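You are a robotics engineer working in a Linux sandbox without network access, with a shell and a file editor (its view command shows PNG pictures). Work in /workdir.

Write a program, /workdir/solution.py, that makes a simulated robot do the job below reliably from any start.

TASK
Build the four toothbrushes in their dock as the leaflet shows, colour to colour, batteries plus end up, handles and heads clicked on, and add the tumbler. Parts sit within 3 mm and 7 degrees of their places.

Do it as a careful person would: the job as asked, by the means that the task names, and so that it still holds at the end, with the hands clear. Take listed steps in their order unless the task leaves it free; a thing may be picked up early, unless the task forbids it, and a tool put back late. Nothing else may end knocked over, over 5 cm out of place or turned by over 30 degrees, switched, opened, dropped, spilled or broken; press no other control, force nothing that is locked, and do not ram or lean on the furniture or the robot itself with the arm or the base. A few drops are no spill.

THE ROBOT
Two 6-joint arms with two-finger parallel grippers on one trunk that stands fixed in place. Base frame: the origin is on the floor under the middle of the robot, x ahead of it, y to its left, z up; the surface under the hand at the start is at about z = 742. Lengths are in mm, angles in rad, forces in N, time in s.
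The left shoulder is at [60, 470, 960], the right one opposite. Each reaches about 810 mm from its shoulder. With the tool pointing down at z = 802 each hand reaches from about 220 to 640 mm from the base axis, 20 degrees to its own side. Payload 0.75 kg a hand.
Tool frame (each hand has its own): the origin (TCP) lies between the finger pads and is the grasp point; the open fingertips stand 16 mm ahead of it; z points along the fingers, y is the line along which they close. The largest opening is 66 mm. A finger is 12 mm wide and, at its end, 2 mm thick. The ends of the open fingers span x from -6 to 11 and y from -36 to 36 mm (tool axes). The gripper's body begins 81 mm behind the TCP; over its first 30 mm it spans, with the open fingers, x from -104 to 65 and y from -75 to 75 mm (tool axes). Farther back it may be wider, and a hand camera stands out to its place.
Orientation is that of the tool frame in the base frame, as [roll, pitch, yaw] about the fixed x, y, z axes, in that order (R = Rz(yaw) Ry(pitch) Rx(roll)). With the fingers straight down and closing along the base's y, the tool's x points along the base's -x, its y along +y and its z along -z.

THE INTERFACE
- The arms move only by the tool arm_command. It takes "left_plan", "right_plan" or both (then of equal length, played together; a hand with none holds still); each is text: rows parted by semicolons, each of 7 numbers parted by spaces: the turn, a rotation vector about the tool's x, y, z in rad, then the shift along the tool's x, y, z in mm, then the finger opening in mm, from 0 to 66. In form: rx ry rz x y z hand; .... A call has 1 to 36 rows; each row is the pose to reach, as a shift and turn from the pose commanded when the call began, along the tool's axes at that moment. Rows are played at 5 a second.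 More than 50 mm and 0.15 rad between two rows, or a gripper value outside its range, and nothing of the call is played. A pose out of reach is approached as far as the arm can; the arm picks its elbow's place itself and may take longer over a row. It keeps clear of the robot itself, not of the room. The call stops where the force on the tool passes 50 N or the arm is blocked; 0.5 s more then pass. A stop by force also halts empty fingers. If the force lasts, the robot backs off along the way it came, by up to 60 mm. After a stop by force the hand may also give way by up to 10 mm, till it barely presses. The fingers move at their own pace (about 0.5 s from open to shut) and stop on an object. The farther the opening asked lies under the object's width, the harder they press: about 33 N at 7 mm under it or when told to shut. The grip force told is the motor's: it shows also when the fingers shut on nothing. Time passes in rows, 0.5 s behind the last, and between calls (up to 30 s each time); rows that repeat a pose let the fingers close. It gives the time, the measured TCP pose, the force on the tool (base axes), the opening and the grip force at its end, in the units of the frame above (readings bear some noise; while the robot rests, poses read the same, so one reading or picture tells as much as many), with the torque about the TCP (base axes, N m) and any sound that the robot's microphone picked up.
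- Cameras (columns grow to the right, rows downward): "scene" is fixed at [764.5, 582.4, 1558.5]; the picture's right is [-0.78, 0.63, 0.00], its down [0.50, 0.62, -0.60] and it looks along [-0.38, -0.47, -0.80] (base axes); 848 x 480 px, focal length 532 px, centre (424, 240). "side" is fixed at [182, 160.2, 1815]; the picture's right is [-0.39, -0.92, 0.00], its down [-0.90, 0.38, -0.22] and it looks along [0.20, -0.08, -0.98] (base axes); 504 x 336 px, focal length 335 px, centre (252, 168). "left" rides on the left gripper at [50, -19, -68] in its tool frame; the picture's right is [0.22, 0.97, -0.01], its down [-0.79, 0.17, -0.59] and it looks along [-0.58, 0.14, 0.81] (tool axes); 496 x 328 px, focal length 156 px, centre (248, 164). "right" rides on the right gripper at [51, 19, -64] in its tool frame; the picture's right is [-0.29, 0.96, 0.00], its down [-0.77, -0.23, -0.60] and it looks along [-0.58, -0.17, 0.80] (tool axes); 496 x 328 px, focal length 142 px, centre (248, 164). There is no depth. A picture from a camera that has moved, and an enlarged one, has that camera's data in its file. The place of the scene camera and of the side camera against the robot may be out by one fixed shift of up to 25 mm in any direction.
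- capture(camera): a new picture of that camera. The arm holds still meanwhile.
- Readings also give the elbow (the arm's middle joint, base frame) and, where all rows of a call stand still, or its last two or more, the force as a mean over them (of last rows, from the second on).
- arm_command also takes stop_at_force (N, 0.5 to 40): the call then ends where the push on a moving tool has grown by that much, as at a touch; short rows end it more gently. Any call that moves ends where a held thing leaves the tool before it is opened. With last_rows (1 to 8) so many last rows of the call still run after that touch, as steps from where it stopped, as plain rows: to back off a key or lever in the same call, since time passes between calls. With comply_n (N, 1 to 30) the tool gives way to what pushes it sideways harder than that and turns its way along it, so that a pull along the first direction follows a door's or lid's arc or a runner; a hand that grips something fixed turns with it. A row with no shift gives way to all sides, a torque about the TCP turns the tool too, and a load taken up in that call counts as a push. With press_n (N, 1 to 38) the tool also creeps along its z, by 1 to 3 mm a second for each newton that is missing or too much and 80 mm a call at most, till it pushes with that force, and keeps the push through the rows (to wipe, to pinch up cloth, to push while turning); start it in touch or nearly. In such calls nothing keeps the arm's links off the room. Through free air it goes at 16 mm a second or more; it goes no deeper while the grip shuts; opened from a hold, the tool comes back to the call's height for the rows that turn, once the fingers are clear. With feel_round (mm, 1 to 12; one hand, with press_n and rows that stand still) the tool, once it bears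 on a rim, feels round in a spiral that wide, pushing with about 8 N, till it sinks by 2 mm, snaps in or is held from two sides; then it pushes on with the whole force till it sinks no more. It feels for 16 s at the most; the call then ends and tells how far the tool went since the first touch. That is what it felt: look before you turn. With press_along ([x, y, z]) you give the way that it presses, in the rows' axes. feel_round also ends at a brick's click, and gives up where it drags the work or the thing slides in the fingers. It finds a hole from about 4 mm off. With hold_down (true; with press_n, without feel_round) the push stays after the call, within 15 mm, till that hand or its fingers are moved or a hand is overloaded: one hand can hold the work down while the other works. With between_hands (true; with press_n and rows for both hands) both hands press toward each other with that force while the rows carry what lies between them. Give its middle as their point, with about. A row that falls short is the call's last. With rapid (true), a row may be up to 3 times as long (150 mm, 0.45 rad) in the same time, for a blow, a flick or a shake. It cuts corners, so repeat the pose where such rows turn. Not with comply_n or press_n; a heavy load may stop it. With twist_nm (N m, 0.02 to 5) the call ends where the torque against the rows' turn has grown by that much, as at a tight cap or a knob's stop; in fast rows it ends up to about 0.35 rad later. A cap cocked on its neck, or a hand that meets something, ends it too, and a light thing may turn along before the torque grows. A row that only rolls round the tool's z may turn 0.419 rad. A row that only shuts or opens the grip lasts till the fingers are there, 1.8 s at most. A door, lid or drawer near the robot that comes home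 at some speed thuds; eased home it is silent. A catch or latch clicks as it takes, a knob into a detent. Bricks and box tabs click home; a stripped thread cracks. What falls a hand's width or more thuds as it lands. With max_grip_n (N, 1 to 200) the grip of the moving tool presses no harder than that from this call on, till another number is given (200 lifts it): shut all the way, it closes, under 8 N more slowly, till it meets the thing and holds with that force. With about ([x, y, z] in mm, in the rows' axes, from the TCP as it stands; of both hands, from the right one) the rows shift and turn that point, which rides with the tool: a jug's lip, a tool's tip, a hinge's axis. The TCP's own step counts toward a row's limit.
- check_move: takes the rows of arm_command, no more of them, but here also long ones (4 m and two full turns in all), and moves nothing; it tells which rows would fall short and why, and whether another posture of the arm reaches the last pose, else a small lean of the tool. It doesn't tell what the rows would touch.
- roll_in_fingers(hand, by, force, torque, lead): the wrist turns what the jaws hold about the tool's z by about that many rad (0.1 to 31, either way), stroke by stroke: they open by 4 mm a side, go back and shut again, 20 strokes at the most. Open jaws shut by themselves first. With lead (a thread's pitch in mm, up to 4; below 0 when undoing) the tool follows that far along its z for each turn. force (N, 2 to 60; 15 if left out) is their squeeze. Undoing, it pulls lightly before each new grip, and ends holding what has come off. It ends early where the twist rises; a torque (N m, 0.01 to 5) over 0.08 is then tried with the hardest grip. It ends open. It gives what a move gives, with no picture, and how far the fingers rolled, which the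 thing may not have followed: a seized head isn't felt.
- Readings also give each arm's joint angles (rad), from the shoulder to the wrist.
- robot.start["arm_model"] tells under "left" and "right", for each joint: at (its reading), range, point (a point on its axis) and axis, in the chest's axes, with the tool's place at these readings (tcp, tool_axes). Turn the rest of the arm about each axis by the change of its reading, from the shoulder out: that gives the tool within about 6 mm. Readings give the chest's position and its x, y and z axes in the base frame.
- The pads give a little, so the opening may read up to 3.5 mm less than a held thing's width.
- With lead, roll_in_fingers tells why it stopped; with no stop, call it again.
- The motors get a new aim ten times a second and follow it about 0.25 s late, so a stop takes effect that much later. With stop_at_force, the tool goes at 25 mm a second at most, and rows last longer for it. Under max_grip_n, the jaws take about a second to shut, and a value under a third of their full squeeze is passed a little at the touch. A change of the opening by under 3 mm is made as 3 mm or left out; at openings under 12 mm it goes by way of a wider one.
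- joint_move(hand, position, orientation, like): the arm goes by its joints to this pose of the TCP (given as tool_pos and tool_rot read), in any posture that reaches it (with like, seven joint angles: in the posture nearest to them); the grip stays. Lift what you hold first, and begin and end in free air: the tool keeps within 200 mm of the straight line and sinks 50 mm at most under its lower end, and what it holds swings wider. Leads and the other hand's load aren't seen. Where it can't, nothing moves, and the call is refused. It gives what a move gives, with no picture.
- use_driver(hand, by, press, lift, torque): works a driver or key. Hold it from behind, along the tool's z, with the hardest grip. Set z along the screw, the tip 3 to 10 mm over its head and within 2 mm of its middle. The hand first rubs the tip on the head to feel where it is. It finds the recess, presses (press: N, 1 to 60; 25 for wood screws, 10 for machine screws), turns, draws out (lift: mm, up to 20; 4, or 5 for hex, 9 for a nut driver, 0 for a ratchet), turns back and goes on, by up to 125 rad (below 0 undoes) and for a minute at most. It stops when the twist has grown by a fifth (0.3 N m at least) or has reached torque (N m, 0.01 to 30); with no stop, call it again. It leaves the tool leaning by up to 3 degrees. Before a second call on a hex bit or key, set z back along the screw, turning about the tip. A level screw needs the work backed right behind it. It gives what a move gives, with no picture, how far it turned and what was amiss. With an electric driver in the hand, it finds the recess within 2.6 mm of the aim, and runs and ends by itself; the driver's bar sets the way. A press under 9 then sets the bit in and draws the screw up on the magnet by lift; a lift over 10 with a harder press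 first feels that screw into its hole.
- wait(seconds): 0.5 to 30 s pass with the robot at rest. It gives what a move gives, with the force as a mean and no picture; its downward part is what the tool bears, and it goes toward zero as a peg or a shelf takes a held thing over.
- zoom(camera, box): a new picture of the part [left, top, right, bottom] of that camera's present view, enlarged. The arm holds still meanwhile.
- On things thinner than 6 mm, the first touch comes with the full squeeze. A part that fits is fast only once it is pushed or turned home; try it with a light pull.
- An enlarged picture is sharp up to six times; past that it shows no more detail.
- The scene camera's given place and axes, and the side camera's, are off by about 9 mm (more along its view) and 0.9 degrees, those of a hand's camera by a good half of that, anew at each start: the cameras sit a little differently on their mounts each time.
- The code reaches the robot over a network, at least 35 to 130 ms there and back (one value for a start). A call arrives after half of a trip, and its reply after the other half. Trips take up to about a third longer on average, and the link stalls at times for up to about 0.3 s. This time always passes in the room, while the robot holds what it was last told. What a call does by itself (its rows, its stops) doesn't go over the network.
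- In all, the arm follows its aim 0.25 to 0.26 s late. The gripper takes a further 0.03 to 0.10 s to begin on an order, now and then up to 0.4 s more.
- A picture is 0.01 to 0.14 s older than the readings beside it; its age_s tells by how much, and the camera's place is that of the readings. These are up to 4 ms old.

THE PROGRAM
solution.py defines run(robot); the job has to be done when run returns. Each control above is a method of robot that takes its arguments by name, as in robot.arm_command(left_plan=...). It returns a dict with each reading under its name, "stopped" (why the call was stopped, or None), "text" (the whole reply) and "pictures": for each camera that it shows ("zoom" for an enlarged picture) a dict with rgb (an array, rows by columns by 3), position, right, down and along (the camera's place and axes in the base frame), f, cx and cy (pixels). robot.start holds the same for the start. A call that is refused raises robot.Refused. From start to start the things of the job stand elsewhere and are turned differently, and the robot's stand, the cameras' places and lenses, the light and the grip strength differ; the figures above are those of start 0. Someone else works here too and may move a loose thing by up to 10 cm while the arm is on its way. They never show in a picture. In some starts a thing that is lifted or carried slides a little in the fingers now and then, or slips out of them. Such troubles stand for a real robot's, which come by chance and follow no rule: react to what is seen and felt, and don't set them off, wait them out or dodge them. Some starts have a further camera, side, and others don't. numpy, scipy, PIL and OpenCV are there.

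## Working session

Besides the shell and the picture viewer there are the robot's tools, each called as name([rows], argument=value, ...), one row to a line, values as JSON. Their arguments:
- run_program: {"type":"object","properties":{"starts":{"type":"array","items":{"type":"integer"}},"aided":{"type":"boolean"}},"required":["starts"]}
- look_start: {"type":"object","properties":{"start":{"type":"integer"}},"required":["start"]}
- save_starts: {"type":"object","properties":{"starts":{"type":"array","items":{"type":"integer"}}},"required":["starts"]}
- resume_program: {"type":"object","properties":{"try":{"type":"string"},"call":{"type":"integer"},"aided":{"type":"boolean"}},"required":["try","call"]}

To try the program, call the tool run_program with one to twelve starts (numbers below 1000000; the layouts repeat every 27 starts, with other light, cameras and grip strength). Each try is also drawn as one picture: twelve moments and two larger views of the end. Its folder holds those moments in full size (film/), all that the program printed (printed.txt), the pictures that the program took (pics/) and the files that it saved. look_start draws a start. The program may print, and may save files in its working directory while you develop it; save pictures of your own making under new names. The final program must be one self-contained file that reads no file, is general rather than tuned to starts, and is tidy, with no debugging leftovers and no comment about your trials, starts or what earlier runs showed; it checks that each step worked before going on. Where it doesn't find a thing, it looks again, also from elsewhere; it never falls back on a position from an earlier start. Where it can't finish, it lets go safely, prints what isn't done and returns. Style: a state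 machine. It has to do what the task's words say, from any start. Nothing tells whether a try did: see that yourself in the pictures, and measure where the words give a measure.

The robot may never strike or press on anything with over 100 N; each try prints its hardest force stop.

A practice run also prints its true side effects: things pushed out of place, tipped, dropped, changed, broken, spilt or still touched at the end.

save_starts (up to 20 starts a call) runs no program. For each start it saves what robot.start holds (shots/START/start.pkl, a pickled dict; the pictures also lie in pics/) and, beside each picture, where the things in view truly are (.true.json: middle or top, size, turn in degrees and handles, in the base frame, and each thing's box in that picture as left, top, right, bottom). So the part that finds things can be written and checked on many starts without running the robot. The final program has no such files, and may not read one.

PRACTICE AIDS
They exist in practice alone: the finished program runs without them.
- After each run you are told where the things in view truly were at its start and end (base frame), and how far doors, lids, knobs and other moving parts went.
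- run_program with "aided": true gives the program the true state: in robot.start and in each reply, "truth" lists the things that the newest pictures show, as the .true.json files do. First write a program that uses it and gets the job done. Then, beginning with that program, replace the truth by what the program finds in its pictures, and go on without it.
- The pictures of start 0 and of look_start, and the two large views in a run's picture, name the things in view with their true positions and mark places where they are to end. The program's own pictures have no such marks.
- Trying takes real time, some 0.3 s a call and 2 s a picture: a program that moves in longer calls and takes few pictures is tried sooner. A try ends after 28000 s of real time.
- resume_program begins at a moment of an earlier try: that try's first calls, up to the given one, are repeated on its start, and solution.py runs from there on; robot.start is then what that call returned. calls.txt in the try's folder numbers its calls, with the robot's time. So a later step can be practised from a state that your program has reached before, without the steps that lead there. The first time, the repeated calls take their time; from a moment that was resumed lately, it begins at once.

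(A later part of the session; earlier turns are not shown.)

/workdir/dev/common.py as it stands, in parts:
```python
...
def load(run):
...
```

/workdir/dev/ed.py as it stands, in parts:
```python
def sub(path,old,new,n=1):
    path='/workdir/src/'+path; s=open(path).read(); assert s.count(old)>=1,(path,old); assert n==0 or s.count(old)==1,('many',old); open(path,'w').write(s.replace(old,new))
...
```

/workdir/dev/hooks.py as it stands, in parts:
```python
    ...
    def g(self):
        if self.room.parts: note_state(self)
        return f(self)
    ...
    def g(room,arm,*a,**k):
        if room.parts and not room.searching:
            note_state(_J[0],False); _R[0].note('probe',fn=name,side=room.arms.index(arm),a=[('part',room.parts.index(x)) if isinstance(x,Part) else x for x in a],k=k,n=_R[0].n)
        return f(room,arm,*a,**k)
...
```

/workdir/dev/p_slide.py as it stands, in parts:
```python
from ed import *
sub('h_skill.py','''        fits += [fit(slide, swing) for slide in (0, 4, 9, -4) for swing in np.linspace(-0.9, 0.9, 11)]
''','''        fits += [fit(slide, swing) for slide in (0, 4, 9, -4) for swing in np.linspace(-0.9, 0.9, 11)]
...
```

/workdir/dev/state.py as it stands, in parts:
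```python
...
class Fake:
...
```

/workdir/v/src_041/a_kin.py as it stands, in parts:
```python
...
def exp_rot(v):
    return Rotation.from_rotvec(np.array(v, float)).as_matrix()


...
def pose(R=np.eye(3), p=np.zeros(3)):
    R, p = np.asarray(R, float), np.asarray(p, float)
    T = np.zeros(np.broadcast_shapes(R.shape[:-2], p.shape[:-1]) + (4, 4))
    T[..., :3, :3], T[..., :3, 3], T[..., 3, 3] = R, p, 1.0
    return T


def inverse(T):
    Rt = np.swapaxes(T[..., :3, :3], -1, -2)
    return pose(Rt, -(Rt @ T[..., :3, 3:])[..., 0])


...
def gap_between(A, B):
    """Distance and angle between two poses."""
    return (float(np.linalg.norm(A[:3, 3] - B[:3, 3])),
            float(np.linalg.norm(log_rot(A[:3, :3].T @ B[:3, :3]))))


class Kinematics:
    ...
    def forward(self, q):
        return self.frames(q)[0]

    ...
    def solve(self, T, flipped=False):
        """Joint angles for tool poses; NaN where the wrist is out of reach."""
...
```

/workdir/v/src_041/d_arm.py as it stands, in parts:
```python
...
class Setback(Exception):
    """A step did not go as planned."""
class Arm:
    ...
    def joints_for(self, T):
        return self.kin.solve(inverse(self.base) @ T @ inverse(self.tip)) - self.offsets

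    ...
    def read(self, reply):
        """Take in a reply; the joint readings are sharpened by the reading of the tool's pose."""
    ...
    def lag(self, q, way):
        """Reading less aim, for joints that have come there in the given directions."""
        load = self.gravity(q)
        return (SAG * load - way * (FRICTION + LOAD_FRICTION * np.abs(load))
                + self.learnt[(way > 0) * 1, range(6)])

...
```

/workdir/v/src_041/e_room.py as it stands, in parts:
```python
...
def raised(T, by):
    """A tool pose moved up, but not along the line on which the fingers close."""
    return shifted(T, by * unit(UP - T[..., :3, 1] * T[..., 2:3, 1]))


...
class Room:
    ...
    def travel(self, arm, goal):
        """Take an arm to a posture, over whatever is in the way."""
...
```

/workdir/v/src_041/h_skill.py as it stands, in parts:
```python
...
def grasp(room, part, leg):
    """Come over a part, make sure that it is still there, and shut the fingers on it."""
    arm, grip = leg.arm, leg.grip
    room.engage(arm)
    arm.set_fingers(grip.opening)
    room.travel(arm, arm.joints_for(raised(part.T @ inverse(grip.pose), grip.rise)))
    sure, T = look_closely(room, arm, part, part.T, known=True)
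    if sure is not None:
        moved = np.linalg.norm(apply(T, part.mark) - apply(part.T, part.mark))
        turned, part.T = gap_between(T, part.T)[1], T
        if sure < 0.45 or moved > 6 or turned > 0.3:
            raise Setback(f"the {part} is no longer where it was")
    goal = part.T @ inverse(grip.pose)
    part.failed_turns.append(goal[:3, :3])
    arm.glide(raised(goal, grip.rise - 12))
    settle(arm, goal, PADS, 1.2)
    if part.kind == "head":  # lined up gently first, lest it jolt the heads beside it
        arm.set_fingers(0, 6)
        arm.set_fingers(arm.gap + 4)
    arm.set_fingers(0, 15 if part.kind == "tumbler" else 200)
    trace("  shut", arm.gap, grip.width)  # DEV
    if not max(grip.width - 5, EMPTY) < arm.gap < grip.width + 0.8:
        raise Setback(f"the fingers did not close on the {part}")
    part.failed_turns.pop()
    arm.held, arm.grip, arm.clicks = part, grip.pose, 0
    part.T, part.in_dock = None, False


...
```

```bash
cd /workdir/dev && python - <<'EOF'
L=[l.split() for l in open('../runs/041_start79/calls.txt')]
s=''.join(('\n%s:'%l[0] if int(l[0])%100==1 else '')+{'arm_command':'a','zoom':'.','capture':',','joint_move':'J'}[l[3]] for l in L); print(s)
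EOF
```

```text
1:JaJa.aa.a.a.a.a.a.JaJa.aa.a.a.a.a.a.Ja.a.aa.a.a.a.a.a.a.Ja.a.a.aa.a.a.aa.a.aa,.Ja,.a,.........a...a,
101:....a,......a.aa,..Ja,..a.....a,...a..a,...a,....aa..,JaaJa.aaaaaaaa.Ja.a..aaaaaaJa..aa.,aa.aaaa.Ja.
201:a..aaaa..aaaaaaaaaJa..a..,aa.aaaa.Ja.a..aaaaaaaaaaJa..a..,aa.aaaa.Ja.a..aaaaaaJa..a..,aaa.aaaaaa.Ja.
301:a..aaaaaaaJa..aa.,aa.aaaaaa.Ja.a..aaaaaaaaaaaJa..a.,aa.aaaaaaa.Ja.a..aaaaaaaaaJa..a.,aa.aaaaa.Ja.a..
401:aaaaaaaJa..aa.,aa.aaaa.Jaa.a..aaaaaaaaaaaaJa..a.,aa.aaaa.Ja.a..aaaaaaaaaaaaaaJa..a.,aa.aaaa.Ja.a..aa
501:aaaaaaaaaaJa..a.,aaa.aaaa.Ja.a..aaaaaaaaaaaaJa..a...,aa.aaaaaaa..Ja.a..aaaaaaaaaaaaaaaaaaaaaJa..a...
601:,aa.aaaaaaa..Ja.a..aaaaaaaaaaaaaaaaaJa..a..,aa.aaaaaaa..Ja.a..aaaaaa.aaaaaaaaaaaaaaaaaaJa..a.,aa.aaa
701:aaaa..Ja.a..aaaaaaaaaaaaaaaaaaJa,.a.,aa.aaaa.Ja.a..aaaaaaaaJa..a..a..a..a..a..a
```

```bash
cd /workdir && grep "plan orange barrel" runs/042_start95/trace.txt | tail -1; sed -n 17,23p runs/041_start79/calls.txt; cat > solution.py <<'EOF'
def run(robot):
    print([l for l in robot.start["text"].split("\n") if not l.startswith(("right", "chest"))])
    robot.capture(camera="scene")
EOF
```

```text
[233] plan orange barrel end 0 side 0 grip (0, -15) lateral 0.00 cost 8.10 4.46 direct 8.10
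17 39.5 s arm_command
18 39.6 s zoom
19 40.7 s joint_move
20 45.3 s arm_command
21 46.2 s joint_move
22 50.6 s arm_command
23 50.7 s zoom
```

resume_program(try="041_start79", call=20)

```text
start 79: the program ran to its end; ended at 45 s after 1 calls; force stops 0; side effects: none; picture: runs/043_start79/film.png
truly, at the start (base frame, mm): toothbrush dock middle [409.0, -126.0, 750.0], turned -98.0 degrees; orange battery barrel middle [414.0, 278.0, 756.0], turned 116.0 degrees; battery middle [354.0, 318.0, 759.0], turned 50.0 degrees; green battery barrel middle [533.0, 39.0, 756.0], turned 25.0 degrees; battery middle [541.0, 267.0, 759.0], turned 88.0 degrees; purple battery barrel middle [642.0, 97.0, 756.0], turned 88.0 degrees; battery middle [507.0, 134.0, 759.0], turned -108.0 degrees; blue battery barrel middle [334.0, 91.0, 756.0], turned -137.0 degrees; battery middle [399.0, 128.0, 759.0], turned -157.0 degrees; rinsing tumbler middle [604.0, -91.0, 772.0], turned 33.0 degrees; orange motor handle middle [591.0, -360.0, 745.0], turned 153.0 degrees; orange brush head middle [261.0, -337.0, 783.0], turned -91.0 degrees; green motor handle middle [518.0, -162.0, 745.0], turned 66.0 degrees; green brush head middle [231.0, -432.0, 783.0], turned -110.0 degrees; purple motor handle middle [520.0, -469.0, 745.0], turned 35.0 degrees; purple brush head middle [256.0, -394.0, 783.0], turned -86.0 degrees
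truly, at the end (base frame, mm): toothbrush dock middle [409.0, -126.0, 750.0], turned -98.0 degrees; orange battery barrel middle [414.0, 278.0, 756.0], turned 116.0 degrees; battery middle [354.0, 318.0, 759.0], turned 50.0 degrees; green battery barrel middle [533.0, 39.0, 756.0], turned 25.0 degrees; battery middle [541.0, 267.0, 759.0], turned 88.0 degrees; purple battery barrel middle [642.0, 97.0, 756.0], turned 88.0 degrees; battery middle [507.0, 134.0, 759.0], turned -108.0 degrees; blue battery barrel middle [334.0, 91.0, 756.0], turned -137.0 degrees; battery middle [399.0, 128.0, 759.0], turned -157.0 degrees; rinsing tumbler middle [604.0, -91.0, 772.0], turned 33.0 degrees; orange motor handle middle [591.0, -360.0, 745.0], turned 153.0 degrees; orange brush head middle [261.0, -337.0, 783.0], turned -91.0 degrees; green motor handle middle [518.0, -162.0, 745.0], turned 66.0 degrees; green brush head middle [231.0, -432.0, 783.0], turned -110.0 degrees; purple motor handle middle [520.0, -469.0, 745.0], turned 35.0 degrees; purple brush head middle [256.0, -394.0, 783.0], turned -86.0 degrees
['time: 45.3', 'left_tool_pos: [294.9, -105.1, 901.0]', 'left_tool_rot: [-2.534, 0.291, -2.186]', 'left_ft_force: [1.3, -9.0, -2.2]', 'left_wrist_torque: [0.0, 0.1, -0.01]', 'left_finger_gap: 66.0', 'left_grasp_force: 0.1', 'left_joint angles: [1.365, 0.852, 0.0, 0.902, -0.656, 1.164, 2.426]', 'left_elbow: [113.9, 211.1, 1113.0]', "left joints allow a turn about the tool's z of: [5.411, -0.524]"]
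```

```bash
cd /workdir && ls runs/043_start79/pics; cp $(ls runs/043_start79/pics/*scene.png | tail -1) v/a.png; cd dev; cat > an102.py <<'EOF'
"""how far the tool ends from the commanded last row, early calls"""
from state import *
for run in ('042_start79','042_start95','040_start52'):
    log=load(run); prev=log[0][2]; out=[]; c=0
    for n,k,r in log[1:]:
        if n.startswith('note'): continue
        c+=1
        if n=='arm_command' and 'left_plan' in k and c<30: out.append((c,np.round(r['left_ft_force']).tolist()))
    print(run,out)
EOF
python an102.py
```

```text
028_scene.json
028_scene.png
042_start79 [(4, [5.0, -5.0, -4.0]), (6, [-3.0, 6.0, 0.0]), (7, [-2.0, 5.0, 2.0]), (9, [-6.0, 5.0, 2.0]), (11, [-2.0, 9.0, 0.0]), (13, [3.0, -10.0, -2.0]), (15, [7.0, -7.0, -2.0]), (17, [-9.0, 9.0, -3.0]), (20, [2.0, -8.0, -3.0]), (22, [-3.0, 10.0, -1.0]), (24, [5.0, -0.0, 2.0])]
042_start95 [(4, [4.0, -2.0, 2.0]), (6, [-5.0, 12.0, -2.0]), (8, [-2.0, -6.0, -3.0]), (10, [0.0, -5.0, -0.0]), (12, [-3.0, 7.0, 0.0]), (14, [-5.0, 2.0, 1.0]), (16, [1.0, -1.0, -4.0]), (18, [-9.0, 6.0, -1.0]), (21, [-6.0, 0.0, 1.0]), (23, [4.0, -0.0, -1.0])]
040_start52 [(4, [-0.0, 3.0, 2.0]), (6, [-1.0, 1.0, 2.0]), (8, [-8.0, 7.0, 1.0]), (10, [4.0, -10.0, 0.0]), (12, [0.0, -7.0, -3.0]), (14, [3.0, -6.0, -2.0]), (15, [-4.0, 4.0, 2.0]), (17, [-10.0, 7.0, 1.0]), (20, [-2.0, 1.0, 2.0]), (22, [-5.0, 9.0, -2.0]), (24, [5.0, 1.0, 2.0])]
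```

View /workdir/v/a.png

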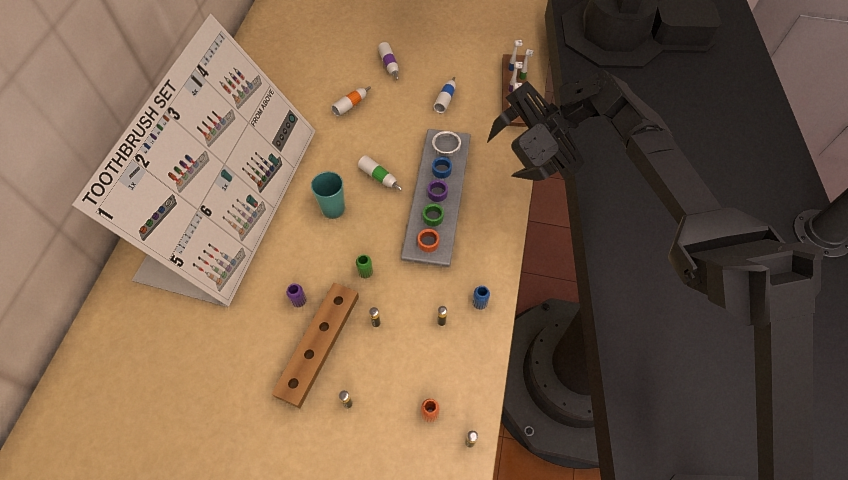

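```bash
cd /workdir/dev; cat > an102.py <<'EOF'
"""miss of free moves against the plain lag model"""
from state import *
from scipy.spatial.transform import Rotation
np.set_printoptions(precision=3,suppress=True,linewidth=200)
for d in sorted(glob.glob('../runs/0[34]*/log.pkl'))[-14:]:
    run=d.split('/')[2]
    if run.startswith(('036','037')): continue
    log=load(run); arms={s:Arm(Fake(log[0][2]),s) for s in ('left','right')}; c=0; cmd={}; out=[]
    for n,k,r in log[1:]:
        if n.startswith('note'): continue
        c+=1
        if c>130: break
        if n=='joint_move': cmd[k['hand']]=pose(Rotation.from_euler('xyz',k['orientation']).as_matrix(),k['position']); arms[k['hand']].read(r)
        if n=='arm_command':
            s='left' if 'left_plan' in k else 'right'; a=arms[s]; row=np.array(k[s+'_plan'].split(';')[-1].split(),float)
            cmd[s]=cmd[s]@pose(exp_rot(row[:3]),row[3:6]); q0=a.q; a.read(r); aim=a.kin.solve(cmd[s])
            exp=aim+a.lag(a.q,np.sign(a.q-q0)); g=gap_between(a.kin.forward(exp),a.kin.forward(a.q))
            out.append((round(float(g[0]),1),round(float(g[1]),3),c,s,a.q-exp,a.q))
    out.sort(key=lambda o:-o[0]); print(run,*out[0],[o[0] for o in out[1:4]],max(o[1] for o in out))
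    if run=='042_start79': print('    ',[o for o in out if o[2]==20])
EOF
python an102.py
```

```text
035_start45 15.2 0.025 18 left [ 0.    -0.026 -0.006  0.003  0.012  0.002] [0.441 0.573 1.55  0.956 1.094 0.664] [8.3, 8.1, 5.0] 0.025
035_start94 14.7 0.022 31 right [ 0.001 -0.026 -0.002 -0.002  0.011  0.001] [ 1.244  0.467  1.574 -0.803  0.795  1.958] [8.9, 4.9, 4.8] 0.022
038_start121 4.1 0.009 128 right [ 0.003  0.009 -0.016  0.003  0.001  0.004] [ 0.626  0.583  1.254 -0.583  0.981 -0.028] [3.7, 3.1, 3.0] 0.012
038_start22 9.2 0.013 11 left [ 0.004 -0.025  0.011 -0.003 -0.003  0.006] [ 0.494  0.563  1.522  0.732  0.983 -1.389] [4.1, 3.9, 3.8] 0.014
038_start36 4.4 0.01 54 right [-0.003  0.004  0.006  0.003 -0.002 -0.009] [ 0.632 -0.016  1.717 -0.257  0.724  0.464] [4.0, 4.0, 3.4] 0.011
038_start71 5.7 0.016 35 right [-0.    -0.013 -0.001 -0.007  0.     0.003] [ 1.31  -0.023  2.355 -1.19   0.556  2.574] [3.9, 3.8, 3.4] 0.016
038_start94 13.7 0.026 31 right [ 0.002 -0.028  0.005 -0.009  0.004  0.011] [ 1.245  0.464  1.582 -0.812  0.789  1.969] [8.4, 5.3, 4.8] 0.026
040_start52 14.6 0.029 20 left [ 0.005 -0.031  0.015 -0.005 -0.012  0.004] [ 1.147  0.635  1.231 -0.176  0.813  2.684] [12.7, 4.8, 4.5] 0.029
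040_start73 7.9 0.017 6 left [ 0.005  0.004 -0.017 -0.01   0.003  0.008] [ 1.137 -0.099  2.233 -0.971  0.618 -0.736] [6.1, 4.1, 2.6] 0.017
040_start74 3.3 0.007 15 left [ 0.002 -0.002 -0.006 -0.003  0.003 -0.002] [ 1.205  0.494  1.184 -0.21   1.466 -1.948] [2.8, 2.6, 2.6] 0.012
042_start79 16.0 0.014 11 left [ 0.006 -0.032  0.011 -0.002  0.011  0.002] [ 1.395  0.876  0.777 -0.599  1.311 -1.85 ] [14.4, 7.7, 5.1] 0.031
     [(2.2, 0.006, 20, 'left', array([-0.001,  0.006, -0.004,  0.007,  0.002, -0.01 ]), array([ 1.266,  0.427,  1.667, -0.78 ,  0.463,  1.447]))]
042_start95 12.0 0.025 123 left [-0.007  0.029 -0.015 -0.001  0.009  0.001] [ 0.606  0.803  1.3   -0.104  1.051  2.608] [10.3, 7.1, 4.3] 0.025
```

```bash
cd /workdir/dev && cat > p_turns.py <<'EOF'
from ed import *
sub('h_skill.py','''    room.travel(arm, arm.joints_for(raised(part.T @ inverse(grip.pose), grip.rise)))
''','''    goal = part.T @ inverse(grip.pose)
    part.failed_turns.append(goal[:3, :3])  # the grip counts as failed until it has worked
    room.travel(arm, arm.joints_for(raised(goal, grip.rise)))
''')
sub('h_skill.py','''            raise Setback(f"the {part} is no longer where it was")
    goal = part.T @ inverse(grip.pose)
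    part.failed_turns.append(goal[:3, :3])
''','''            part.failed_turns.pop()
            raise Setback(f"the {part} is no longer where it was")
        goal = part.T @ inverse(grip.pose)
''')
EOF
python p_turns.py; cd .. && python dev/build.py final && python dev/arity.py | grep -v "eye\|top"; python dev/unused.py; awk 'length>110' solution.py; grep -n "trace\|DEV\|truth" solution.py; cp solution.py v/final_044.py; cp -r src v/src_044; sed -n '/^def grasp/,/^def rack_has/p' solution.py
```

```text
checked
unused ['GREEN', 'PURPLE', '_', '__init__', '__str__']
def grasp(room, part, leg):
    """Come over a part, make sure that it is still there, and shut the fingers on it."""
    arm, grip = leg.arm, leg.grip
    room.engage(arm)
    arm.set_fingers(grip.opening)
    goal = part.T @ inverse(grip.pose)
    part.failed_turns.append(goal[:3, :3])  # the grip counts as failed until it has worked
    room.travel(arm, arm.joints_for(raised(goal, grip.rise)))
    sure, T = look_closely(room, arm, part, part.T, known=True)
    if sure is not None:
        moved = np.linalg.norm(apply(T, part.mark) - apply(part.T, part.mark))
        turned, part.T = gap_between(T, part.T)[1], T
        if sure < 0.45 or moved > 6 or turned > 0.3:
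            part.failed_turns.pop()
            raise Setback(f"the {part} is no longer where it was")
        goal = part.T @ inverse(grip.pose)
    arm.glide(raised(goal, grip.rise - 12))
    settle(arm, goal, PADS, 1.2)
    if part.kind == "head":  # lined up gently first, lest it jolt the heads beside it
        arm.set_fingers(0, 6)
        arm.set_fingers(arm.gap + 4)
    arm.set_fingers(0, 15 if part.kind == "tumbler" else 200)
    if not max(grip.width - 5, EMPTY) < arm.gap < grip.width + 0.8:
        raise Setback(f"the fingers did not close on the {part}")
    part.failed_turns.pop()
    arm.held, arm.grip, arm.clicks = part, grip.pose, 0
    part.T, part.in_dock = None, False


def rack_has_moved(arm, T):
```

run_program(starts=[122,108,110,111,112,113,114,115,116,117,118,119])

```text
start 122: the program ran to its end; ended at 1169 s after 788 calls; force stops 0; side effects: none; picture: runs/044_start122/film.png
truly, at the start (base frame, mm): toothbrush dock middle [348.0, 173.0, 754.0], turned -79.0 degrees; orange battery barrel middle [184.0, 615.0, 759.0], turned -153.0 degrees; battery middle [388.0, 659.0, 762.0], turned -108.0 degrees; green battery barrel middle [571.0, 230.0, 759.0], turned -96.0 degrees; battery middle [282.0, 126.0, 762.0], turned -177.0 degrees; purple battery barrel middle [318.0, 560.0, 759.0], turned -32.0 degrees; battery middle [234.0, 199.0, 762.0], turned -139.0 degrees; blue battery barrel middle [492.0, 191.0, 759.0], turned -61.0 degrees; battery middle [369.0, 364.0, 762.0], turned 178.0 degrees; rinsing tumbler middle [444.0, 244.0, 775.0], turned -77.0 degrees; orange motor handle middle [489.0, -27.0, 748.0], turned -100.0 degrees; orange brush head middle [267.0, -100.0, 785.0], turned -66.0 degrees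; green motor handle middle [454.0, -252.0, 748.0], turned 164.0 degrees; green brush head middle [263.0, -70.0, 785.0], turned -61.0 degrees; purple motor handle middle [385.0, -57.0, 748.0], turned -3.0 degrees; purple brush head middle [249.0, 8.0, 785.0], turned -40.0 degrees
truly, at the end (base frame, mm): toothbrush dock middle [348.0, 173.0, 754.0], turned -79.0 degrees; orange battery barrel middle [326.0, 285.0, 776.0], turned 158.0 degrees; battery middle [325.0, 285.0, 787.0], turned -123.0 degrees; green battery barrel middle [336.0, 232.0, 776.0], turned -159.0 degrees; battery middle [337.0, 232.0, 787.0], turned -153.0 degrees; purple battery barrel middle [347.0, 179.0, 776.0], turned 97.0 degrees; battery middle [348.0, 179.0, 787.0], turned -52.0 degrees; blue battery barrel middle [358.0, 126.0, 776.0], turned 130.0 degrees; battery middle [358.0, 126.0, 787.0], turned 124.0 degrees; rinsing tumbler middle [370.0, 64.0, 792.0], turned 56.0 degrees; orange motor handle middle [326.0, 285.0, 840.0], turned 36.0 degrees; orange brush head middle [324.0, 284.0, 909.0], turned -79.0 degrees; green motor handle middle [336.0, 232.0, 840.0], turned 179.0 degrees; green brush head middle [334.0, 232.0, 909.0], turned -80.0 degrees; purple motor handle middle [348.0, 179.0, 840.0], turned -166.0 degrees; purple brush head middle [346.0, 179.0, 909.0], turned -79.0 degrees
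All four toothbrushes and the tumbler are in the dock.

start 108: the program ran to its end; ended at 1082 s after 748 calls; force stops 0; side effects: none; picture: runs/044_start108/film.png
truly, at the start (base frame, mm): toothbrush dock middle [366.0, -22.0, 759.0], turned -81.0 degrees; orange battery barrel middle [258.0, 176.0, 764.0], turned 24.0 degrees; battery middle [618.0, 312.0, 768.0], turned -140.0 degrees; green battery barrel middle [312.0, 230.0, 764.0], turned -35.0 degrees; battery middle [366.0, 389.0, 768.0], turned 170.0 degrees; purple battery barrel middle [237.0, 447.0, 764.0], turned 21.0 degrees; battery middle [479.0, 9.0, 768.0], turned -65.0 degrees; blue battery barrel middle [570.0, 445.0, 764.0], turned 138.0 degrees; battery middle [398.0, 266.0, 768.0], turned 128.0 degrees; rinsing tumbler middle [474.0, 111.0, 780.0], turned 51.0 degrees; orange motor handle middle [484.0, -225.0, 754.0], turned -170.0 degrees; orange brush head middle [331.0, -275.0, 791.0], turned -109.0 degrees; green motor handle middle [560.0, -149.0, 754.0], turned -104.0 degrees; green brush head middle [330.0, -243.0, 791.0], turned -104.0 degrees; purple motor handle middle [555.0, -351.0, 754.0], turned 158.0 degrees; purple brush head middle [317.0, -355.0, 791.0], turned -110.0 degrees
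truly, at the end (base frame, mm): toothbrush dock middle [366.0, -21.0, 759.0], turned -81.0 degrees; orange battery barrel middle [349.0, 91.0, 781.0], turned 109.0 degrees; battery middle [357.0, 38.0, 792.0], turned 152.0 degrees; green battery barrel middle [357.0, 38.0, 781.0], turned -31.0 degrees; battery middle [349.0, 91.0, 792.0], turned 136.0 degrees; purple battery barrel middle [365.0, -16.0, 781.0], turned 167.0 degrees; battery middle [373.0, -68.0, 792.0], turned -95.0 degrees; blue battery barrel middle [373.0, -68.0, 781.0], turned 37.0 degrees; battery middle [366.0, -16.0, 792.0], turned 158.0 degrees; rinsing tumbler middle [383.0, -129.0, 797.0], turned 93.0 degrees; orange motor handle middle [349.0, 91.0, 844.0], turned -167.0 degrees; orange brush head middle [348.0, 90.0, 912.0], turned -79.0 degrees; green motor handle middle [357.0, 38.0, 844.0], turned -167.0 degrees; green brush head middle [355.0, 38.0, 912.0], turned -80.0 degrees; purple motor handle middle [365.0, -16.0, 844.0], turned 177.0 degrees; purple brush head middle [364.0, -16.0, 912.0], turned -81.0 degrees
All four toothbrushes and the tumbler are in the dock.

start 110: the program ran to its end; ended at 1130 s after 734 calls; force stops 0; side effects: none; picture: runs/044_start110/film.png
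truly, at the start (base frame, mm): toothbrush dock middle [402.0, 121.0, 755.0], turned -170.0 degrees; orange battery barrel middle [226.0, 470.0, 759.0], turned -132.0 degrees; battery middle [202.0, 571.0, 762.0], turned 111.0 degrees; green battery barrel middle [565.0, 477.0, 759.0], turned 7.0 degrees; battery middle [548.0, 214.0, 762.0], turned 160.0 degrees; purple battery barrel middle [401.0, 263.0, 759.0], turned 73.0 degrees; battery middle [283.0, 296.0, 762.0], turned 58.0 degrees; blue battery barrel middle [448.0, 200.0, 759.0], turned 47.0 degrees; battery middle [257.0, 180.0, 762.0], turned -126.0 degrees; rinsing tumbler middle [238.0, 344.0, 774.0], turned -154.0 degrees; orange motor handle middle [453.0, -130.0, 750.0], turned 16.0 degrees; orange brush head middle [314.0, -191.0, 784.0], turned -92.0 degrees; green motor handle middle [537.0, 4.0, 750.0], turned -10.0 degrees; green brush head middle [317.0, -89.0, 784.0], turned -92.0 degrees; purple motor handle middle [479.0, 261.0, 750.0], turned 128.0 degrees; purple brush head middle [315.0, -140.0, 784.0], turned -92.0 degrees
truly, at the end (base frame, mm): toothbrush dock middle [401.0, 122.0, 755.0], turned -170.0 degrees; orange battery barrel middle [501.0, 140.0, 774.0], turned -81.0 degrees; battery middle [501.0, 140.0, 784.0], turned -39.0 degrees; green battery barrel middle [454.0, 131.0, 774.0], turned 71.0 degrees; battery middle [359.0, 114.0, 784.0], turned 158.0 degrees; purple battery barrel middle [407.0, 122.0, 774.0], turned -173.0 degrees; battery middle [454.0, 131.0, 784.0], turned -134.0 degrees; blue battery barrel middle [359.0, 114.0, 774.0], turned 72.0 degrees; battery middle [407.0, 123.0, 784.0], turned -74.0 degrees; rinsing tumbler middle [304.0, 104.0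, 788.0], turned 33.0 degrees; orange motor handle middle [501.0, 140.0, 831.0], turned -84.0 degrees; orange brush head middle [501.0, 142.0, 892.0], turned -169.0 degrees; green motor handle middle [454.0, 131.0, 831.0], turned 97.0 degrees; green brush head middle [454.0, 133.0, 892.0], turned -171.0 degrees; purple motor handle middle [407.0, 122.0, 831.0], turned 59.0 degrees; purple brush head middle [407.0, 124.0, 892.0], turned -170.0 degrees
Setback: the purple barrel is not seen where it was
All four toothbrushes and the tumbler are in the dock.

start 111: the program ran to its end; ended at 1279 s after 848 calls; force stops 0; side effects: none; picture: runs/044_start111/film.png
truly, at the start (base frame, mm): toothbrush dock middle [352.0, 118.0, 764.0], turned -86.0 degrees; orange battery barrel middle [420.0, 589.0, 769.0], turned 10.0 degrees; battery middle [452.0, 511.0, 772.0], turned -136.0 degrees; green battery barrel middle [283.0, 23.0, 769.0], turned -59.0 degrees; battery middle [473.0, 253.0, 772.0], turned -63.0 degrees; purple battery barrel middle [563.0, 361.0, 769.0], turned -13.0 degrees; battery middle [420.0, 253.0, 772.0], turned 16.0 degrees; blue battery barrel middle [262.0, 497.0, 769.0], turned -124.0 degrees; battery middle [444.0, 40.0, 772.0], turned -126.0 degrees; rinsing tumbler middle [534.0, 133.0, 785.0], turned -59.0 degrees; orange motor handle middle [539.0, -50.0, 758.0], turned -176.0 degrees; orange brush head middle [269.0, -217.0, 796.0], turned -133.0 degrees; green motor handle middle [623.0, -245.0, 758.0], turned -96.0 degrees; green brush head middle [329.0, -126.0, 796.0], turned -114.0 degrees; purple motor handle middle [388.0, -273.0, 758.0], turned -159.0 degrees; purple brush head middle [222.0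, -242.0, 796.0], turned -138.0 degrees
truly, at the end (base frame, mm): toothbrush dock middle [352.0, 118.0, 764.0], turned -86.0 degrees; orange battery barrel middle [344.0, 233.0, 786.0], turned -84.0 degrees; battery middle [344.0, 234.0, 797.0], turned 167.0 degrees; green battery barrel middle [347.0, 179.0, 786.0], turned -106.0 degrees; battery middle [348.0, 179.0, 797.0], turned -69.0 degrees; purple battery barrel middle [352.0, 124.0, 786.0], turned -75.0 degrees; battery middle [352.0, 124.0, 797.0], turned 38.0 degrees; blue battery barrel middle [355.0, 70.0, 786.0], turned -41.0 degrees; battery middle [355.0, 70.0, 797.0], turned -137.0 degrees; rinsing tumbler middle [360.0, 5.0, 802.0], turned 0.0 degrees; orange motor handle middle [344.0, 233.0, 851.0], turned 160.0 degrees; orange brush head middle [342.0, 233.0, 920.0], turned -88.0 degrees; green motor handle middle [347.0, 179.0, 851.0], turned -120.0 degrees; green brush head middle [345.0, 179.0, 920.0], turned -87.0 degrees; purple motor handle middle [352.0, 124.0, 851.0], turned -75.0 degrees; purple brush head middle [350.0, 124.0, 920.0], turned -84.0 degrees
Setback: the orange head cannot be brought there as it is held
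Setback: the orange head cannot be brought there as it is held
All four toothbrushes and the tumbler are in the dock.

start 112: the program ran to its end; ended at 1039 s after 767 calls; force stops 0; side effects: none; picture: runs/044_start112/film.png
truly, at the start (base frame, mm): toothbrush dock middle [359.0, -80.0, 761.0], turned -100.0 degrees; orange battery barrel middle [448.0, 338.0, 766.0], turned -82.0 degrees; battery middle [363.0, 281.0, 770.0], turned -9.0 degrees; green battery barrel middle [467.0, -106.0, 766.0], turned -118.0 degrees; battery middle [445.0, 279.0, 770.0], turned 168.0 degrees; purple battery barrel middle [555.0, 121.0, 766.0], turned -79.0 degrees; battery middle [524.0, -67.0, 770.0], turned 21.0 degrees; blue battery barrel middle [596.0, 311.0, 766.0], turned 102.0 degrees; battery middle [356.0, 246.0, 770.0], turned 174.0 degrees; rinsing tumbler middle [440.0, -209.0, 783.0], turned 89.0 degrees; orange motor handle middle [494.0, -322.0, 755.0], turned 1.0 degrees; orange brush head middle [231.0, -319.0, 794.0], turned -95.0 degrees; green motor handle middle [405.0, -444.0, 755.0], turned -136.0 degrees; green brush head middle [262.0, -410.0, 794.0], turned -45.0 degrees; purple motor handle middle [457.0, -1.0, 755.0], turned 28.0 degrees; purple brush head middle [236.0, -360.0, 794.0], turned -88.0 degrees
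truly, at the end (base frame, mm): toothbrush dock middle [359.0, -80.0, 761.0], turned -100.0 degrees; orange battery barrel middle [380.0, 36.0, 784.0], turned -90.0 degrees; battery middle [360.0, -75.0, 796.0], turned 45.0 degrees; green battery barrel middle [370.0, -19.0, 784.0], turned -75.0 degrees; battery middle [351.0, -129.0, 796.0], turned 28.0 degrees; purple battery barrel middle [360.0, -74.0, 784.0], turned -96.0 degrees; battery middle [370.0, -19.0, 796.0], turned 80.0 degrees; blue battery barrel middle [351.0, -129.0, 784.0], turned 130.0 degrees; battery middle [381.0, 36.0, 796.0], turned 148.0 degrees; rinsing tumbler middle [338.0, -192.0, 800.0], turned 158.0 degrees; orange motor handle middle [380.0, 36.0, 850.0], turned -180.0 degrees; orange brush head middle [378.0, 36.0, 921.0], turned -100.0 degrees; green motor handle middle [370.0, -19.0, 850.0], turned 174.0 degrees; green brush head middle [368.0, -19.0, 921.0], turned -100.0 degrees; purple motor handle middle [360.0, -74.0, 850.0], turned 144.0 degrees; purple brush head middle [358.0, -74.0, 921.0], turned -102.0 degrees
Setback: the tumbler is no longer where it was
Setback: the tumbler is not seen where it was
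All four toothbrushes and the tumbler are in the dock.

start 113: the program ran to its end; ended at 1092 s after 768 calls; force stops 0; side effects: none; picture: runs/044_start113/film.png
truly, at the start (base frame, mm): toothbrush dock middle [337.0, -2.0, 763.0], turned -73.0 degrees; orange battery barrel middle [299.0, 183.0, 768.0], turned -32.0 degrees; battery middle [528.0, 183.0, 771.0], turned 156.0 degrees; green battery barrel middle [446.0, 140.0, 768.0], turned -13.0 degrees; battery middle [311.0, 286.0, 771.0], turned -34.0 degrees; purple battery barrel middle [366.0, 238.0, 768.0], turned 133.0 degrees; battery middle [450.0, 53.0, 771.0], turned -12.0 degrees; blue battery barrel middle [380.0, 437.0, 768.0], turned 145.0 degrees; battery middle [271.0, 346.0, 771.0], turned 92.0 degrees; rinsing tumbler middle [497.0, 120.0, 783.0], turned 38.0 degrees; orange motor handle middle [576.0, -30.0, 757.0], turned 124.0 degrees; orange brush head middle [396.0, -288.0, 794.0], turned -100.0 degrees; green motor handle middle [550.0, -119.0, 757.0], turned -166.0 degrees; green brush head middle [436.0, -253.0, 794.0], turned -117.0 degrees; purple motor handle middle [469.0, -85.0, 757.0], turned 136.0 degrees; purple brush head middle [395.0, -336.0, 794.0], turned -95.0 degrees
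truly, at the end (base frame, mm): toothbrush dock middle [337.0, -2.0, 763.0], turned -73.0 degrees; orange battery barrel middle [305.0, 103.0, 783.0], turned -62.0 degrees; green battery barrel middle [321.0, 53.0, 783.0], turned -58.0 degrees; battery middle [320.0, 54.0, 795.0], turned -60.0 degrees; purple battery barrel middle [335.0, 4.0, 783.0], turned 149.0 degrees; battery middle [336.0, 4.0, 795.0], turned -41.0 degrees; blue battery barrel middle [350.0, -45.0, 783.0], turned 164.0 degrees; battery middle [305.0, 102.0, 795.0], turned -44.0 degrees; rinsing tumbler middle [368.0, -104.0, 799.0], turned 108.0 degrees; orange motor handle middle [305.0, 103.0, 845.0], turned 66.0 degrees; orange brush head middle [304.0, 102.0, 911.0], turned -72.0 degrees; green motor handle middle [321.0, 53.0, 845.0], turned -166.0 degrees; green brush head middle [319.0, 53.0, 911.0], turned -73.0 degrees; purple motor handle middle [335.0, 4.0, 845.0], turned -62.0 degrees; purple brush head middle [334.0, 4.0, 911.0], turned -72.0 degrees; blue motor handle middle [350.0, -45.0, 845.0], turned -25.0 degrees
All four toothbrushes and the tumbler are in the dock.

start 114: the program ran to its end; ended at 1074 s after 762 calls; force stops 0; side effects: none; picture: runs/044_start114/film.png
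truly, at the start (base frame, mm): toothbrush dock middle [346.0, 33.0, 751.0], turned 94.0 degrees; orange battery barrel middle [472.0, 169.0, 757.0], turned 42.0 degrees; battery middle [306.0, 459.0, 760.0], turned 177.0 degrees; green battery barrel middle [578.0, 261.0, 757.0], turned 171.0 degrees; battery middle [521.0, 169.0, 760.0], turned 79.0 degrees; purple battery barrel middle [235.0, 270.0, 757.0], turned 90.0 degrees; battery middle [500.0, 120.0, 760.0], turned 62.0 degrees; blue battery barrel middle [526.0, 359.0, 757.0], turned 4.0 degrees; battery middle [618.0, 369.0, 760.0], turned -163.0 degrees; rinsing tumbler middle [407.0, 277.0, 773.0], turned -90.0 degrees; orange motor handle middle [640.0, -330.0, 746.0], turned 58.0 degrees; orange brush head middle [367.0, -299.0, 783.0], turned -53.0 degrees; green motor handle middle [464.0, -199.0, 746.0], turned 14.0 degrees; green brush head middle [312.0, -223.0, 783.0], turned -53.0 degrees; purple motor handle middle [442.0, 39.0, 746.0], turned -154.0 degrees; purple brush head middle [340.0, -261.0, 783.0], turned -53.0 degrees
truly, at the end (base frame, mm): toothbrush dock middle [346.0, 32.0, 751.0], turned 94.0 degrees; orange battery barrel middle [355.0, -85.0, 774.0], turned -79.0 degrees; battery middle [356.0, -85.0, 786.0], turned -143.0 degrees; green battery barrel middle [350.0, -29.0, 774.0], turned 131.0 degrees; battery middle [348.0, 26.0, 786.0], turned 45.0 degrees; purple battery barrel middle [347.0, 26.0, 774.0], turned -167.0 degrees; battery middle [351.0, -29.0, 786.0], turned 14.0 degrees; blue battery barrel middle [343.0, 82.0, 774.0], turned -56.0 degrees; battery middle [343.0, 82.0, 786.0], turned 162.0 degrees; rinsing tumbler middle [338.0, 146.0, 790.0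], turned 39.0 degrees; orange motor handle middle [355.0, -85.0, 840.0], turned -38.0 degrees; orange brush head middle [357.0, -85.0, 911.0], turned 94.0 degrees; green motor handle middle [350.0, -29.0, 840.0], turned -46.0 degrees; green brush head middle [352.0, -29.0, 911.0], turned 93.0 degrees; purple motor handle middle [347.0, 26.0, 840.0], turned -155.0 degrees; purple brush head middle [349.0, 26.0, 911.0], turned 95.0 degrees
All four toothbrushes and the tumbler are in the dock.

start 115: the program ran to its end; ended at 1101 s after 767 calls; force stops 0; side effects: none; picture: runs/044_start115/film.png
truly, at the start (base frame, mm): toothbrush dock middle [411.0, -27.0, 757.0], turned 29.0 degrees; orange battery barrel middle [356.0, 478.0, 762.0], turned 169.0 degrees; battery middle [487.0, 132.0, 765.0], turned -157.0 degrees; green battery barrel middle [584.0, 447.0, 762.0], turned 23.0 degrees; battery middle [486.0, 255.0, 765.0], turned 116.0 degrees; purple battery barrel middle [235.0, 174.0, 762.0], turned -67.0 degrees; battery middle [442.0, 131.0, 765.0], turned -165.0 degrees; blue battery barrel middle [279.0, 393.0, 762.0], turned 39.0 degrees; battery middle [512.0, 368.0, 765.0], turned 161.0 degrees; rinsing tumbler middle [356.0, 208.0, 777.0], turned 34.0 degrees; orange motor handle middle [426.0, -365.0, 751.0], turned 157.0 degrees; orange brush head middle [274.0, -277.0, 788.0], turned -81.0 degrees; green motor handle middle [568.0, -267.0, 751.0], turned -30.0 degrees; green brush head middle [265.0, -378.0, 788.0], turned -83.0 degrees; purple motor handle middle [291.0, 97.0, 751.0], turned -88.0 degrees; purple brush head middle [265.0, -336.0, 788.0], turned -95.0 degrees
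truly, at the end (base frame, mm): toothbrush dock middle [411.0, -27.0, 757.0], turned 29.0 degrees; orange battery barrel middle [314.0, -80.0, 778.0], turned -111.0 degrees; battery middle [406.0, -30.0, 789.0], turned 135.0 degrees; green battery barrel middle [360.0, -55.0, 778.0], turned 95.0 degrees; battery middle [452.0, -5.0, 789.0], turned 156.0 degrees; purple battery barrel middle [406.0, -31.0, 778.0], turned 75.0 degrees; blue battery barrel middle [452.0, -4.0, 778.0], turned 127.0 degrees; battery middle [315.0, -80.0, 789.0], turned 176.0 degrees; rinsing tumbler middle [506.0, 24.0, 793.0], turned -146.0 degrees; orange motor handle middle [314.0, -80.0, 840.0], turned 146.0 degrees; orange brush head middle [316.0, -81.0, 906.0], turned 28.0 degrees; green motor handle middle [360.0, -55.0, 840.0], turned -58.0 degrees; green brush head middle [361.0, -56.0, 906.0], turned 28.0 degrees; purple motor handle middle [406.0, -31.0, 840.0], turned -177.0 degrees; purple brush head middle [407.0, -32.0, 906.0], turned 29.0 degrees; blue motor handle middle [452.0, -4.0, 840.0], turned -59.0 degrees
Setback: the dock stands the other way round
All four toothbrushes and the tumbler are in the dock.

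start 116: the program ran to its end; ended at 1011 s after 743 calls; force stops 0; side effects: none; picture: runs/044_start116/film.png
truly, at the start (base frame, mm): toothbrush dock middle [302.0, 23.0, 766.0], turned -95.0 degrees; orange battery barrel middle [223.0, 282.0, 771.0], turned 174.0 degrees; battery middle [261.0, 476.0, 774.0], turned -3.0 degrees; green battery barrel middle [510.0, 254.0, 771.0], turned 92.0 degrees; battery middle [406.0, 160.0, 774.0], turned 21.0 degrees; purple battery barrel middle [392.0, 510.0, 771.0], turned 73.0 degrees; battery middle [480.0, 127.0, 774.0], turned -158.0 degrees; blue battery barrel middle [459.0, 171.0, 771.0], turned 68.0 degrees; battery middle [335.0, 261.0, 774.0], turned -146.0 degrees; rinsing tumbler middle [555.0, -33.0, 786.0], turned -174.0 degrees; orange motor handle middle [429.0, 35.0, 761.0], turned 53.0 degrees; orange brush head middle [238.0, -276.0, 796.0], turned -110.0 degrees; green motor handle middle [466.0, -99.0, 761.0], turned -128.0 degrees; green brush head middle [262.0, -227.0, 796.0], turned -66.0 degrees; purple motor handle middle [361.0, -309.0, 761.0], turned 59.0 degrees; purple brush head middle [228.0, -329.0, 796.0], turned -121.0 degrees
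truly, at the end (base frame, mm): toothbrush dock middle [302.0, 23.0, 766.0], turned -95.0 degrees; orange battery barrel middle [312.0, 129.0, 786.0], turned -103.0 degrees; battery middle [312.0, 129.0, 797.0], turned 41.0 degrees; green battery barrel middle [307.0, 79.0, 786.0], turned 74.0 degrees; battery middle [303.0, 29.0, 797.0], turned 8.0 degrees; purple battery barrel middle [303.0, 29.0, 786.0], turned 58.0 degrees; battery middle [299.0, -21.0, 797.0], turned -167.0 degrees; blue battery barrel middle [299.0, -21.0, 786.0], turned 21.0 degrees; battery middle [307.0, 79.0, 797.0], turned -157.0 degrees; rinsing tumbler middle [293.0, -80.0, 801.0], turned -125.0 degrees; orange motor handle middle [312.0, 129.0, 846.0], turned 81.0 degrees; orange brush head middle [310.0, 129.0, 910.0], turned -95.0 degrees; green motor handle middle [307.0, 79.0, 846.0], turned -158.0 degrees; green brush head middle [306.0, 79.0, 911.0], turned -94.0 degrees; purple motor handle middle [303.0, 29.0, 846.0], turned -85.0 degrees; purple brush head middle [301.0, 29.0, 911.0], turned -96.0 degrees
All four toothbrushes and the tumbler are in the dock.

start 117: the program ran to its end; ended at 1203 s after 843 calls; force stops 0; side effects: none; picture: runs/044_start117/film.png
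truly, at the start (base frame, mm): toothbrush dock middle [335.0, -19.0, 761.0], turned -97.0 degrees; orange battery barrel middle [667.0, 251.0, 766.0], turned -43.0 degrees; battery middle [443.0, 462.0, 769.0], turned 70.0 degrees; green battery barrel middle [320.0, 321.0, 766.0], turned 130.0 degrees; battery middle [336.0, 470.0, 769.0], turned 93.0 degrees; purple battery barrel middle [420.0, 168.0, 766.0], turned 2.0 degrees; battery middle [543.0, 212.0, 769.0], turned -76.0 degrees; blue battery barrel middle [500.0, 199.0, 766.0], turned 42.0 degrees; battery middle [297.0, 210.0, 769.0], turned -112.0 degrees; rinsing tumbler middle [519.0, 39.0, 781.0], turned -122.0 degrees; orange motor handle middle [480.0, -311.0, 756.0], turned -108.0 degrees; orange brush head middle [222.0, -270.0, 792.0], turned -73.0 degrees; green motor handle middle [346.0, -418.0, 756.0], turned -145.0 degrees; green brush head middle [257.0, -364.0, 792.0], turned -67.0 degrees; purple motor handle middle [453.0, -47.0, 756.0], turned 57.0 degrees; purple brush head middle [221.0, -213.0, 792.0], turned -83.0 degrees
truly, at the end (base frame, mm): toothbrush dock middle [336.0, -18.0, 761.0], turned -98.0 degrees; orange battery barrel middle [350.0, 86.0, 781.0], turned -107.0 degrees; battery middle [344.0, 37.0, 792.0], turned -15.0 degrees; green battery barrel middle [344.0, 37.0, 781.0], turned -156.0 degrees; purple battery barrel middle [336.0, -13.0, 781.0], turned 25.0 degrees; blue battery barrel middle [330.0, -62.0, 781.0], turned -89.0 degrees; battery middle [337.0, -14.0, 792.0], turned -49.0 degrees; rinsing tumbler middle [322.0, -120.0, 796.0], turned -62.0 degrees; orange motor handle middle [350.0, 86.0, 841.0], turned -166.0 degrees; orange brush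 head middle [348.0, 86.0, 904.0], turned -97.0 degrees; green motor handle middle [344.0, 37.0, 841.0], turned -169.0 degrees; green brush head middle [342.0, 37.0, 905.0], turned -97.0 degrees; purple motor handle middle [336.0, -13.0, 841.0], turned 72.0 degrees; purple brush head middle [335.0, -13.0, 904.0], turned -97.0 degrees; blue motor handle middle [330.0, -62.0, 841.0], turned -42.0 degrees; blue brush head middle [328.0, -62.0, 904.0], turned -98.0 degrees
Setback: the orange head does not go in
All four toothbrushes and the tumbler are in the dock.

start 118: the program ran to its end; ended at 1083 s after 729 calls; force stops 0; side effects: none; picture: runs/044_start118/film.png
truly, at the start (base frame, mm): toothbrush dock middle [375.0, -112.0, 752.0], turned -82.0 degrees; orange battery barrel middle [234.0, 390.0, 758.0], turned 137.0 degrees; battery middle [262.0, 208.0, 761.0], turned -31.0 degrees; green battery barrel middle [520.0, 150.0, 758.0], turned 138.0 degrees; battery middle [577.0, 346.0, 761.0], turned -4.0 degrees; purple battery barrel middle [291.0, 94.0, 758.0], turned 76.0 degrees; battery middle [412.0, 251.0, 761.0], turned 99.0 degrees; blue battery barrel middle [337.0, 328.0, 758.0], turned -90.0 degrees; battery middle [365.0, 247.0, 761.0], turned -69.0 degrees; rinsing tumbler middle [533.0, 17.0, 774.0], turned -9.0 degrees; orange motor handle middle [547.0, -212.0, 747.0], turned -95.0 degrees; orange brush head middle [304.0, -431.0, 784.0], turned -130.0 degrees; green motor handle middle [506.0, -390.0, 747.0], turned 89.0 degrees; green brush head middle [361.0, -368.0, 784.0], turned -128.0 degrees; purple motor handle middle [533.0, -112.0, 747.0], turned -94.0 degrees; purple brush head middle [279.0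, -449.0, 784.0], turned -122.0 degrees
truly, at the end (base frame, mm): toothbrush dock middle [375.0, -112.0, 752.0], turned -82.0 degrees; orange battery barrel middle [360.0, 2.0, 774.0], turned -178.0 degrees; battery middle [368.0, -52.0, 786.0], turned 49.0 degrees; green battery barrel middle [367.0, -52.0, 774.0], turned 92.0 degrees; battery middle [360.0, 2.0, 786.0], turned -46.0 degrees; purple battery barrel middle [375.0, -106.0, 774.0], turned 87.0 degrees; battery middle [382.0, -160.0, 786.0], turned -160.0 degrees; blue battery barrel middle [383.0, -160.0, 774.0], turned -16.0 degrees; battery middle [375.0, -107.0, 786.0], turned 174.0 degrees; rinsing tumbler middle [391.0, -223.0, 791.0], turned 39.0 degrees; orange motor handle middle [360.0, 2.0, 839.0], turned -175.0 degrees; orange brush head middle [358.0, 2.0, 909.0], turned -80.0 degrees; green motor handle middle [367.0, -52.0, 839.0], turned 154.0 degrees; green brush head middle [365.0, -52.0, 909.0], turned -83.0 degrees; purple motor handle middle [375.0, -106.0, 839.0], turned 155.0 degrees; purple brush head middle [373.0, -106.0, 909.0], turned -82.0 degrees
All four toothbrushes and the tumbler are in the dock.

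start 119: the program ran to its end; ended at 1035 s after 712 calls; force stops 0; side effects: none; picture: runs/044_start119/film.png
truly, at the start (base frame, mm): toothbrush dock middle [328.0, -20.0, 758.0], turned 82.0 degrees; orange battery barrel middle [330.0, 256.0, 764.0], turned 172.0 degrees; battery middle [495.0, 55.0, 767.0], turned 132.0 degrees; green battery barrel middle [355.0, 175.0, 764.0], turned -36.0 degrees; battery middle [522.0, 174.0, 767.0], turned -93.0 degrees; purple battery barrel middle [389.0, 482.0, 764.0], turned -66.0 degrees; battery middle [246.0, 355.0, 767.0], turned 173.0 degrees; blue battery barrel middle [501.0, 474.0, 764.0], turned 116.0 degrees; battery middle [294.0, 303.0, 767.0], turned 174.0 degrees; rinsing tumbler middle [547.0, -73.0, 780.0], turned -136.0 degrees; orange motor handle middle [585.0, -428.0, 753.0], turned -151.0 degrees; orange brush head middle [283.0, -396.0, 790.0], turned -90.0 degrees; green motor handle middle [515.0, -254.0, 753.0], turned -29.0 degrees; green brush head middle [282.0, -306.0, 790.0], turned -90.0 degrees; purple motor handle middle [451.0, -407.0, 753.0], turned 171.0 degrees; purple brush head middle [282.0, -351.0, 790.0], turned -90.0 degrees
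truly, at the end (base frame, mm): toothbrush dock middle [328.0, -20.0, 758.0], turned 82.0 degrees; orange battery barrel middle [311.0, -137.0, 781.0], turned 18.0 degrees; battery middle [327.0, -27.0, 793.0], turned 103.0 degrees; green battery barrel middle [318.0, -81.0, 781.0], turned -151.0 degrees; battery middle [335.0, 28.0, 793.0], turned -113.0 degrees; purple battery barrel middle [327.0, -27.0, 781.0], turned -41.0 degrees; battery middle [311.0, -137.0, 793.0], turned 8.0 degrees; blue battery barrel middle [335.0, 28.0, 781.0], turned 119.0 degrees; battery middle [319.0, -81.0, 793.0], turned 26.0 degrees; rinsing tumbler middle [344.0, 93.0, 797.0], turned 149.0 degrees; orange motor handle middle [311.0, -137.0, 847.0], turned -35.0 degrees; orange brush head middle [313.0, -137.0, 917.0], turned 82.0 degrees; green motor handle middle [318.0, -81.0, 847.0], turned -27.0 degrees; green brush head middle [320.0, -81.0, 917.0], turned 81.0 degrees; purple motor handle middle [327.0, -27.0, 847.0], turned -50.0 degrees; purple brush head middle [329.0, -27.0, 917.0], turned 81.0 degrees
All four toothbrushes and the tumbler are in the dock.
```

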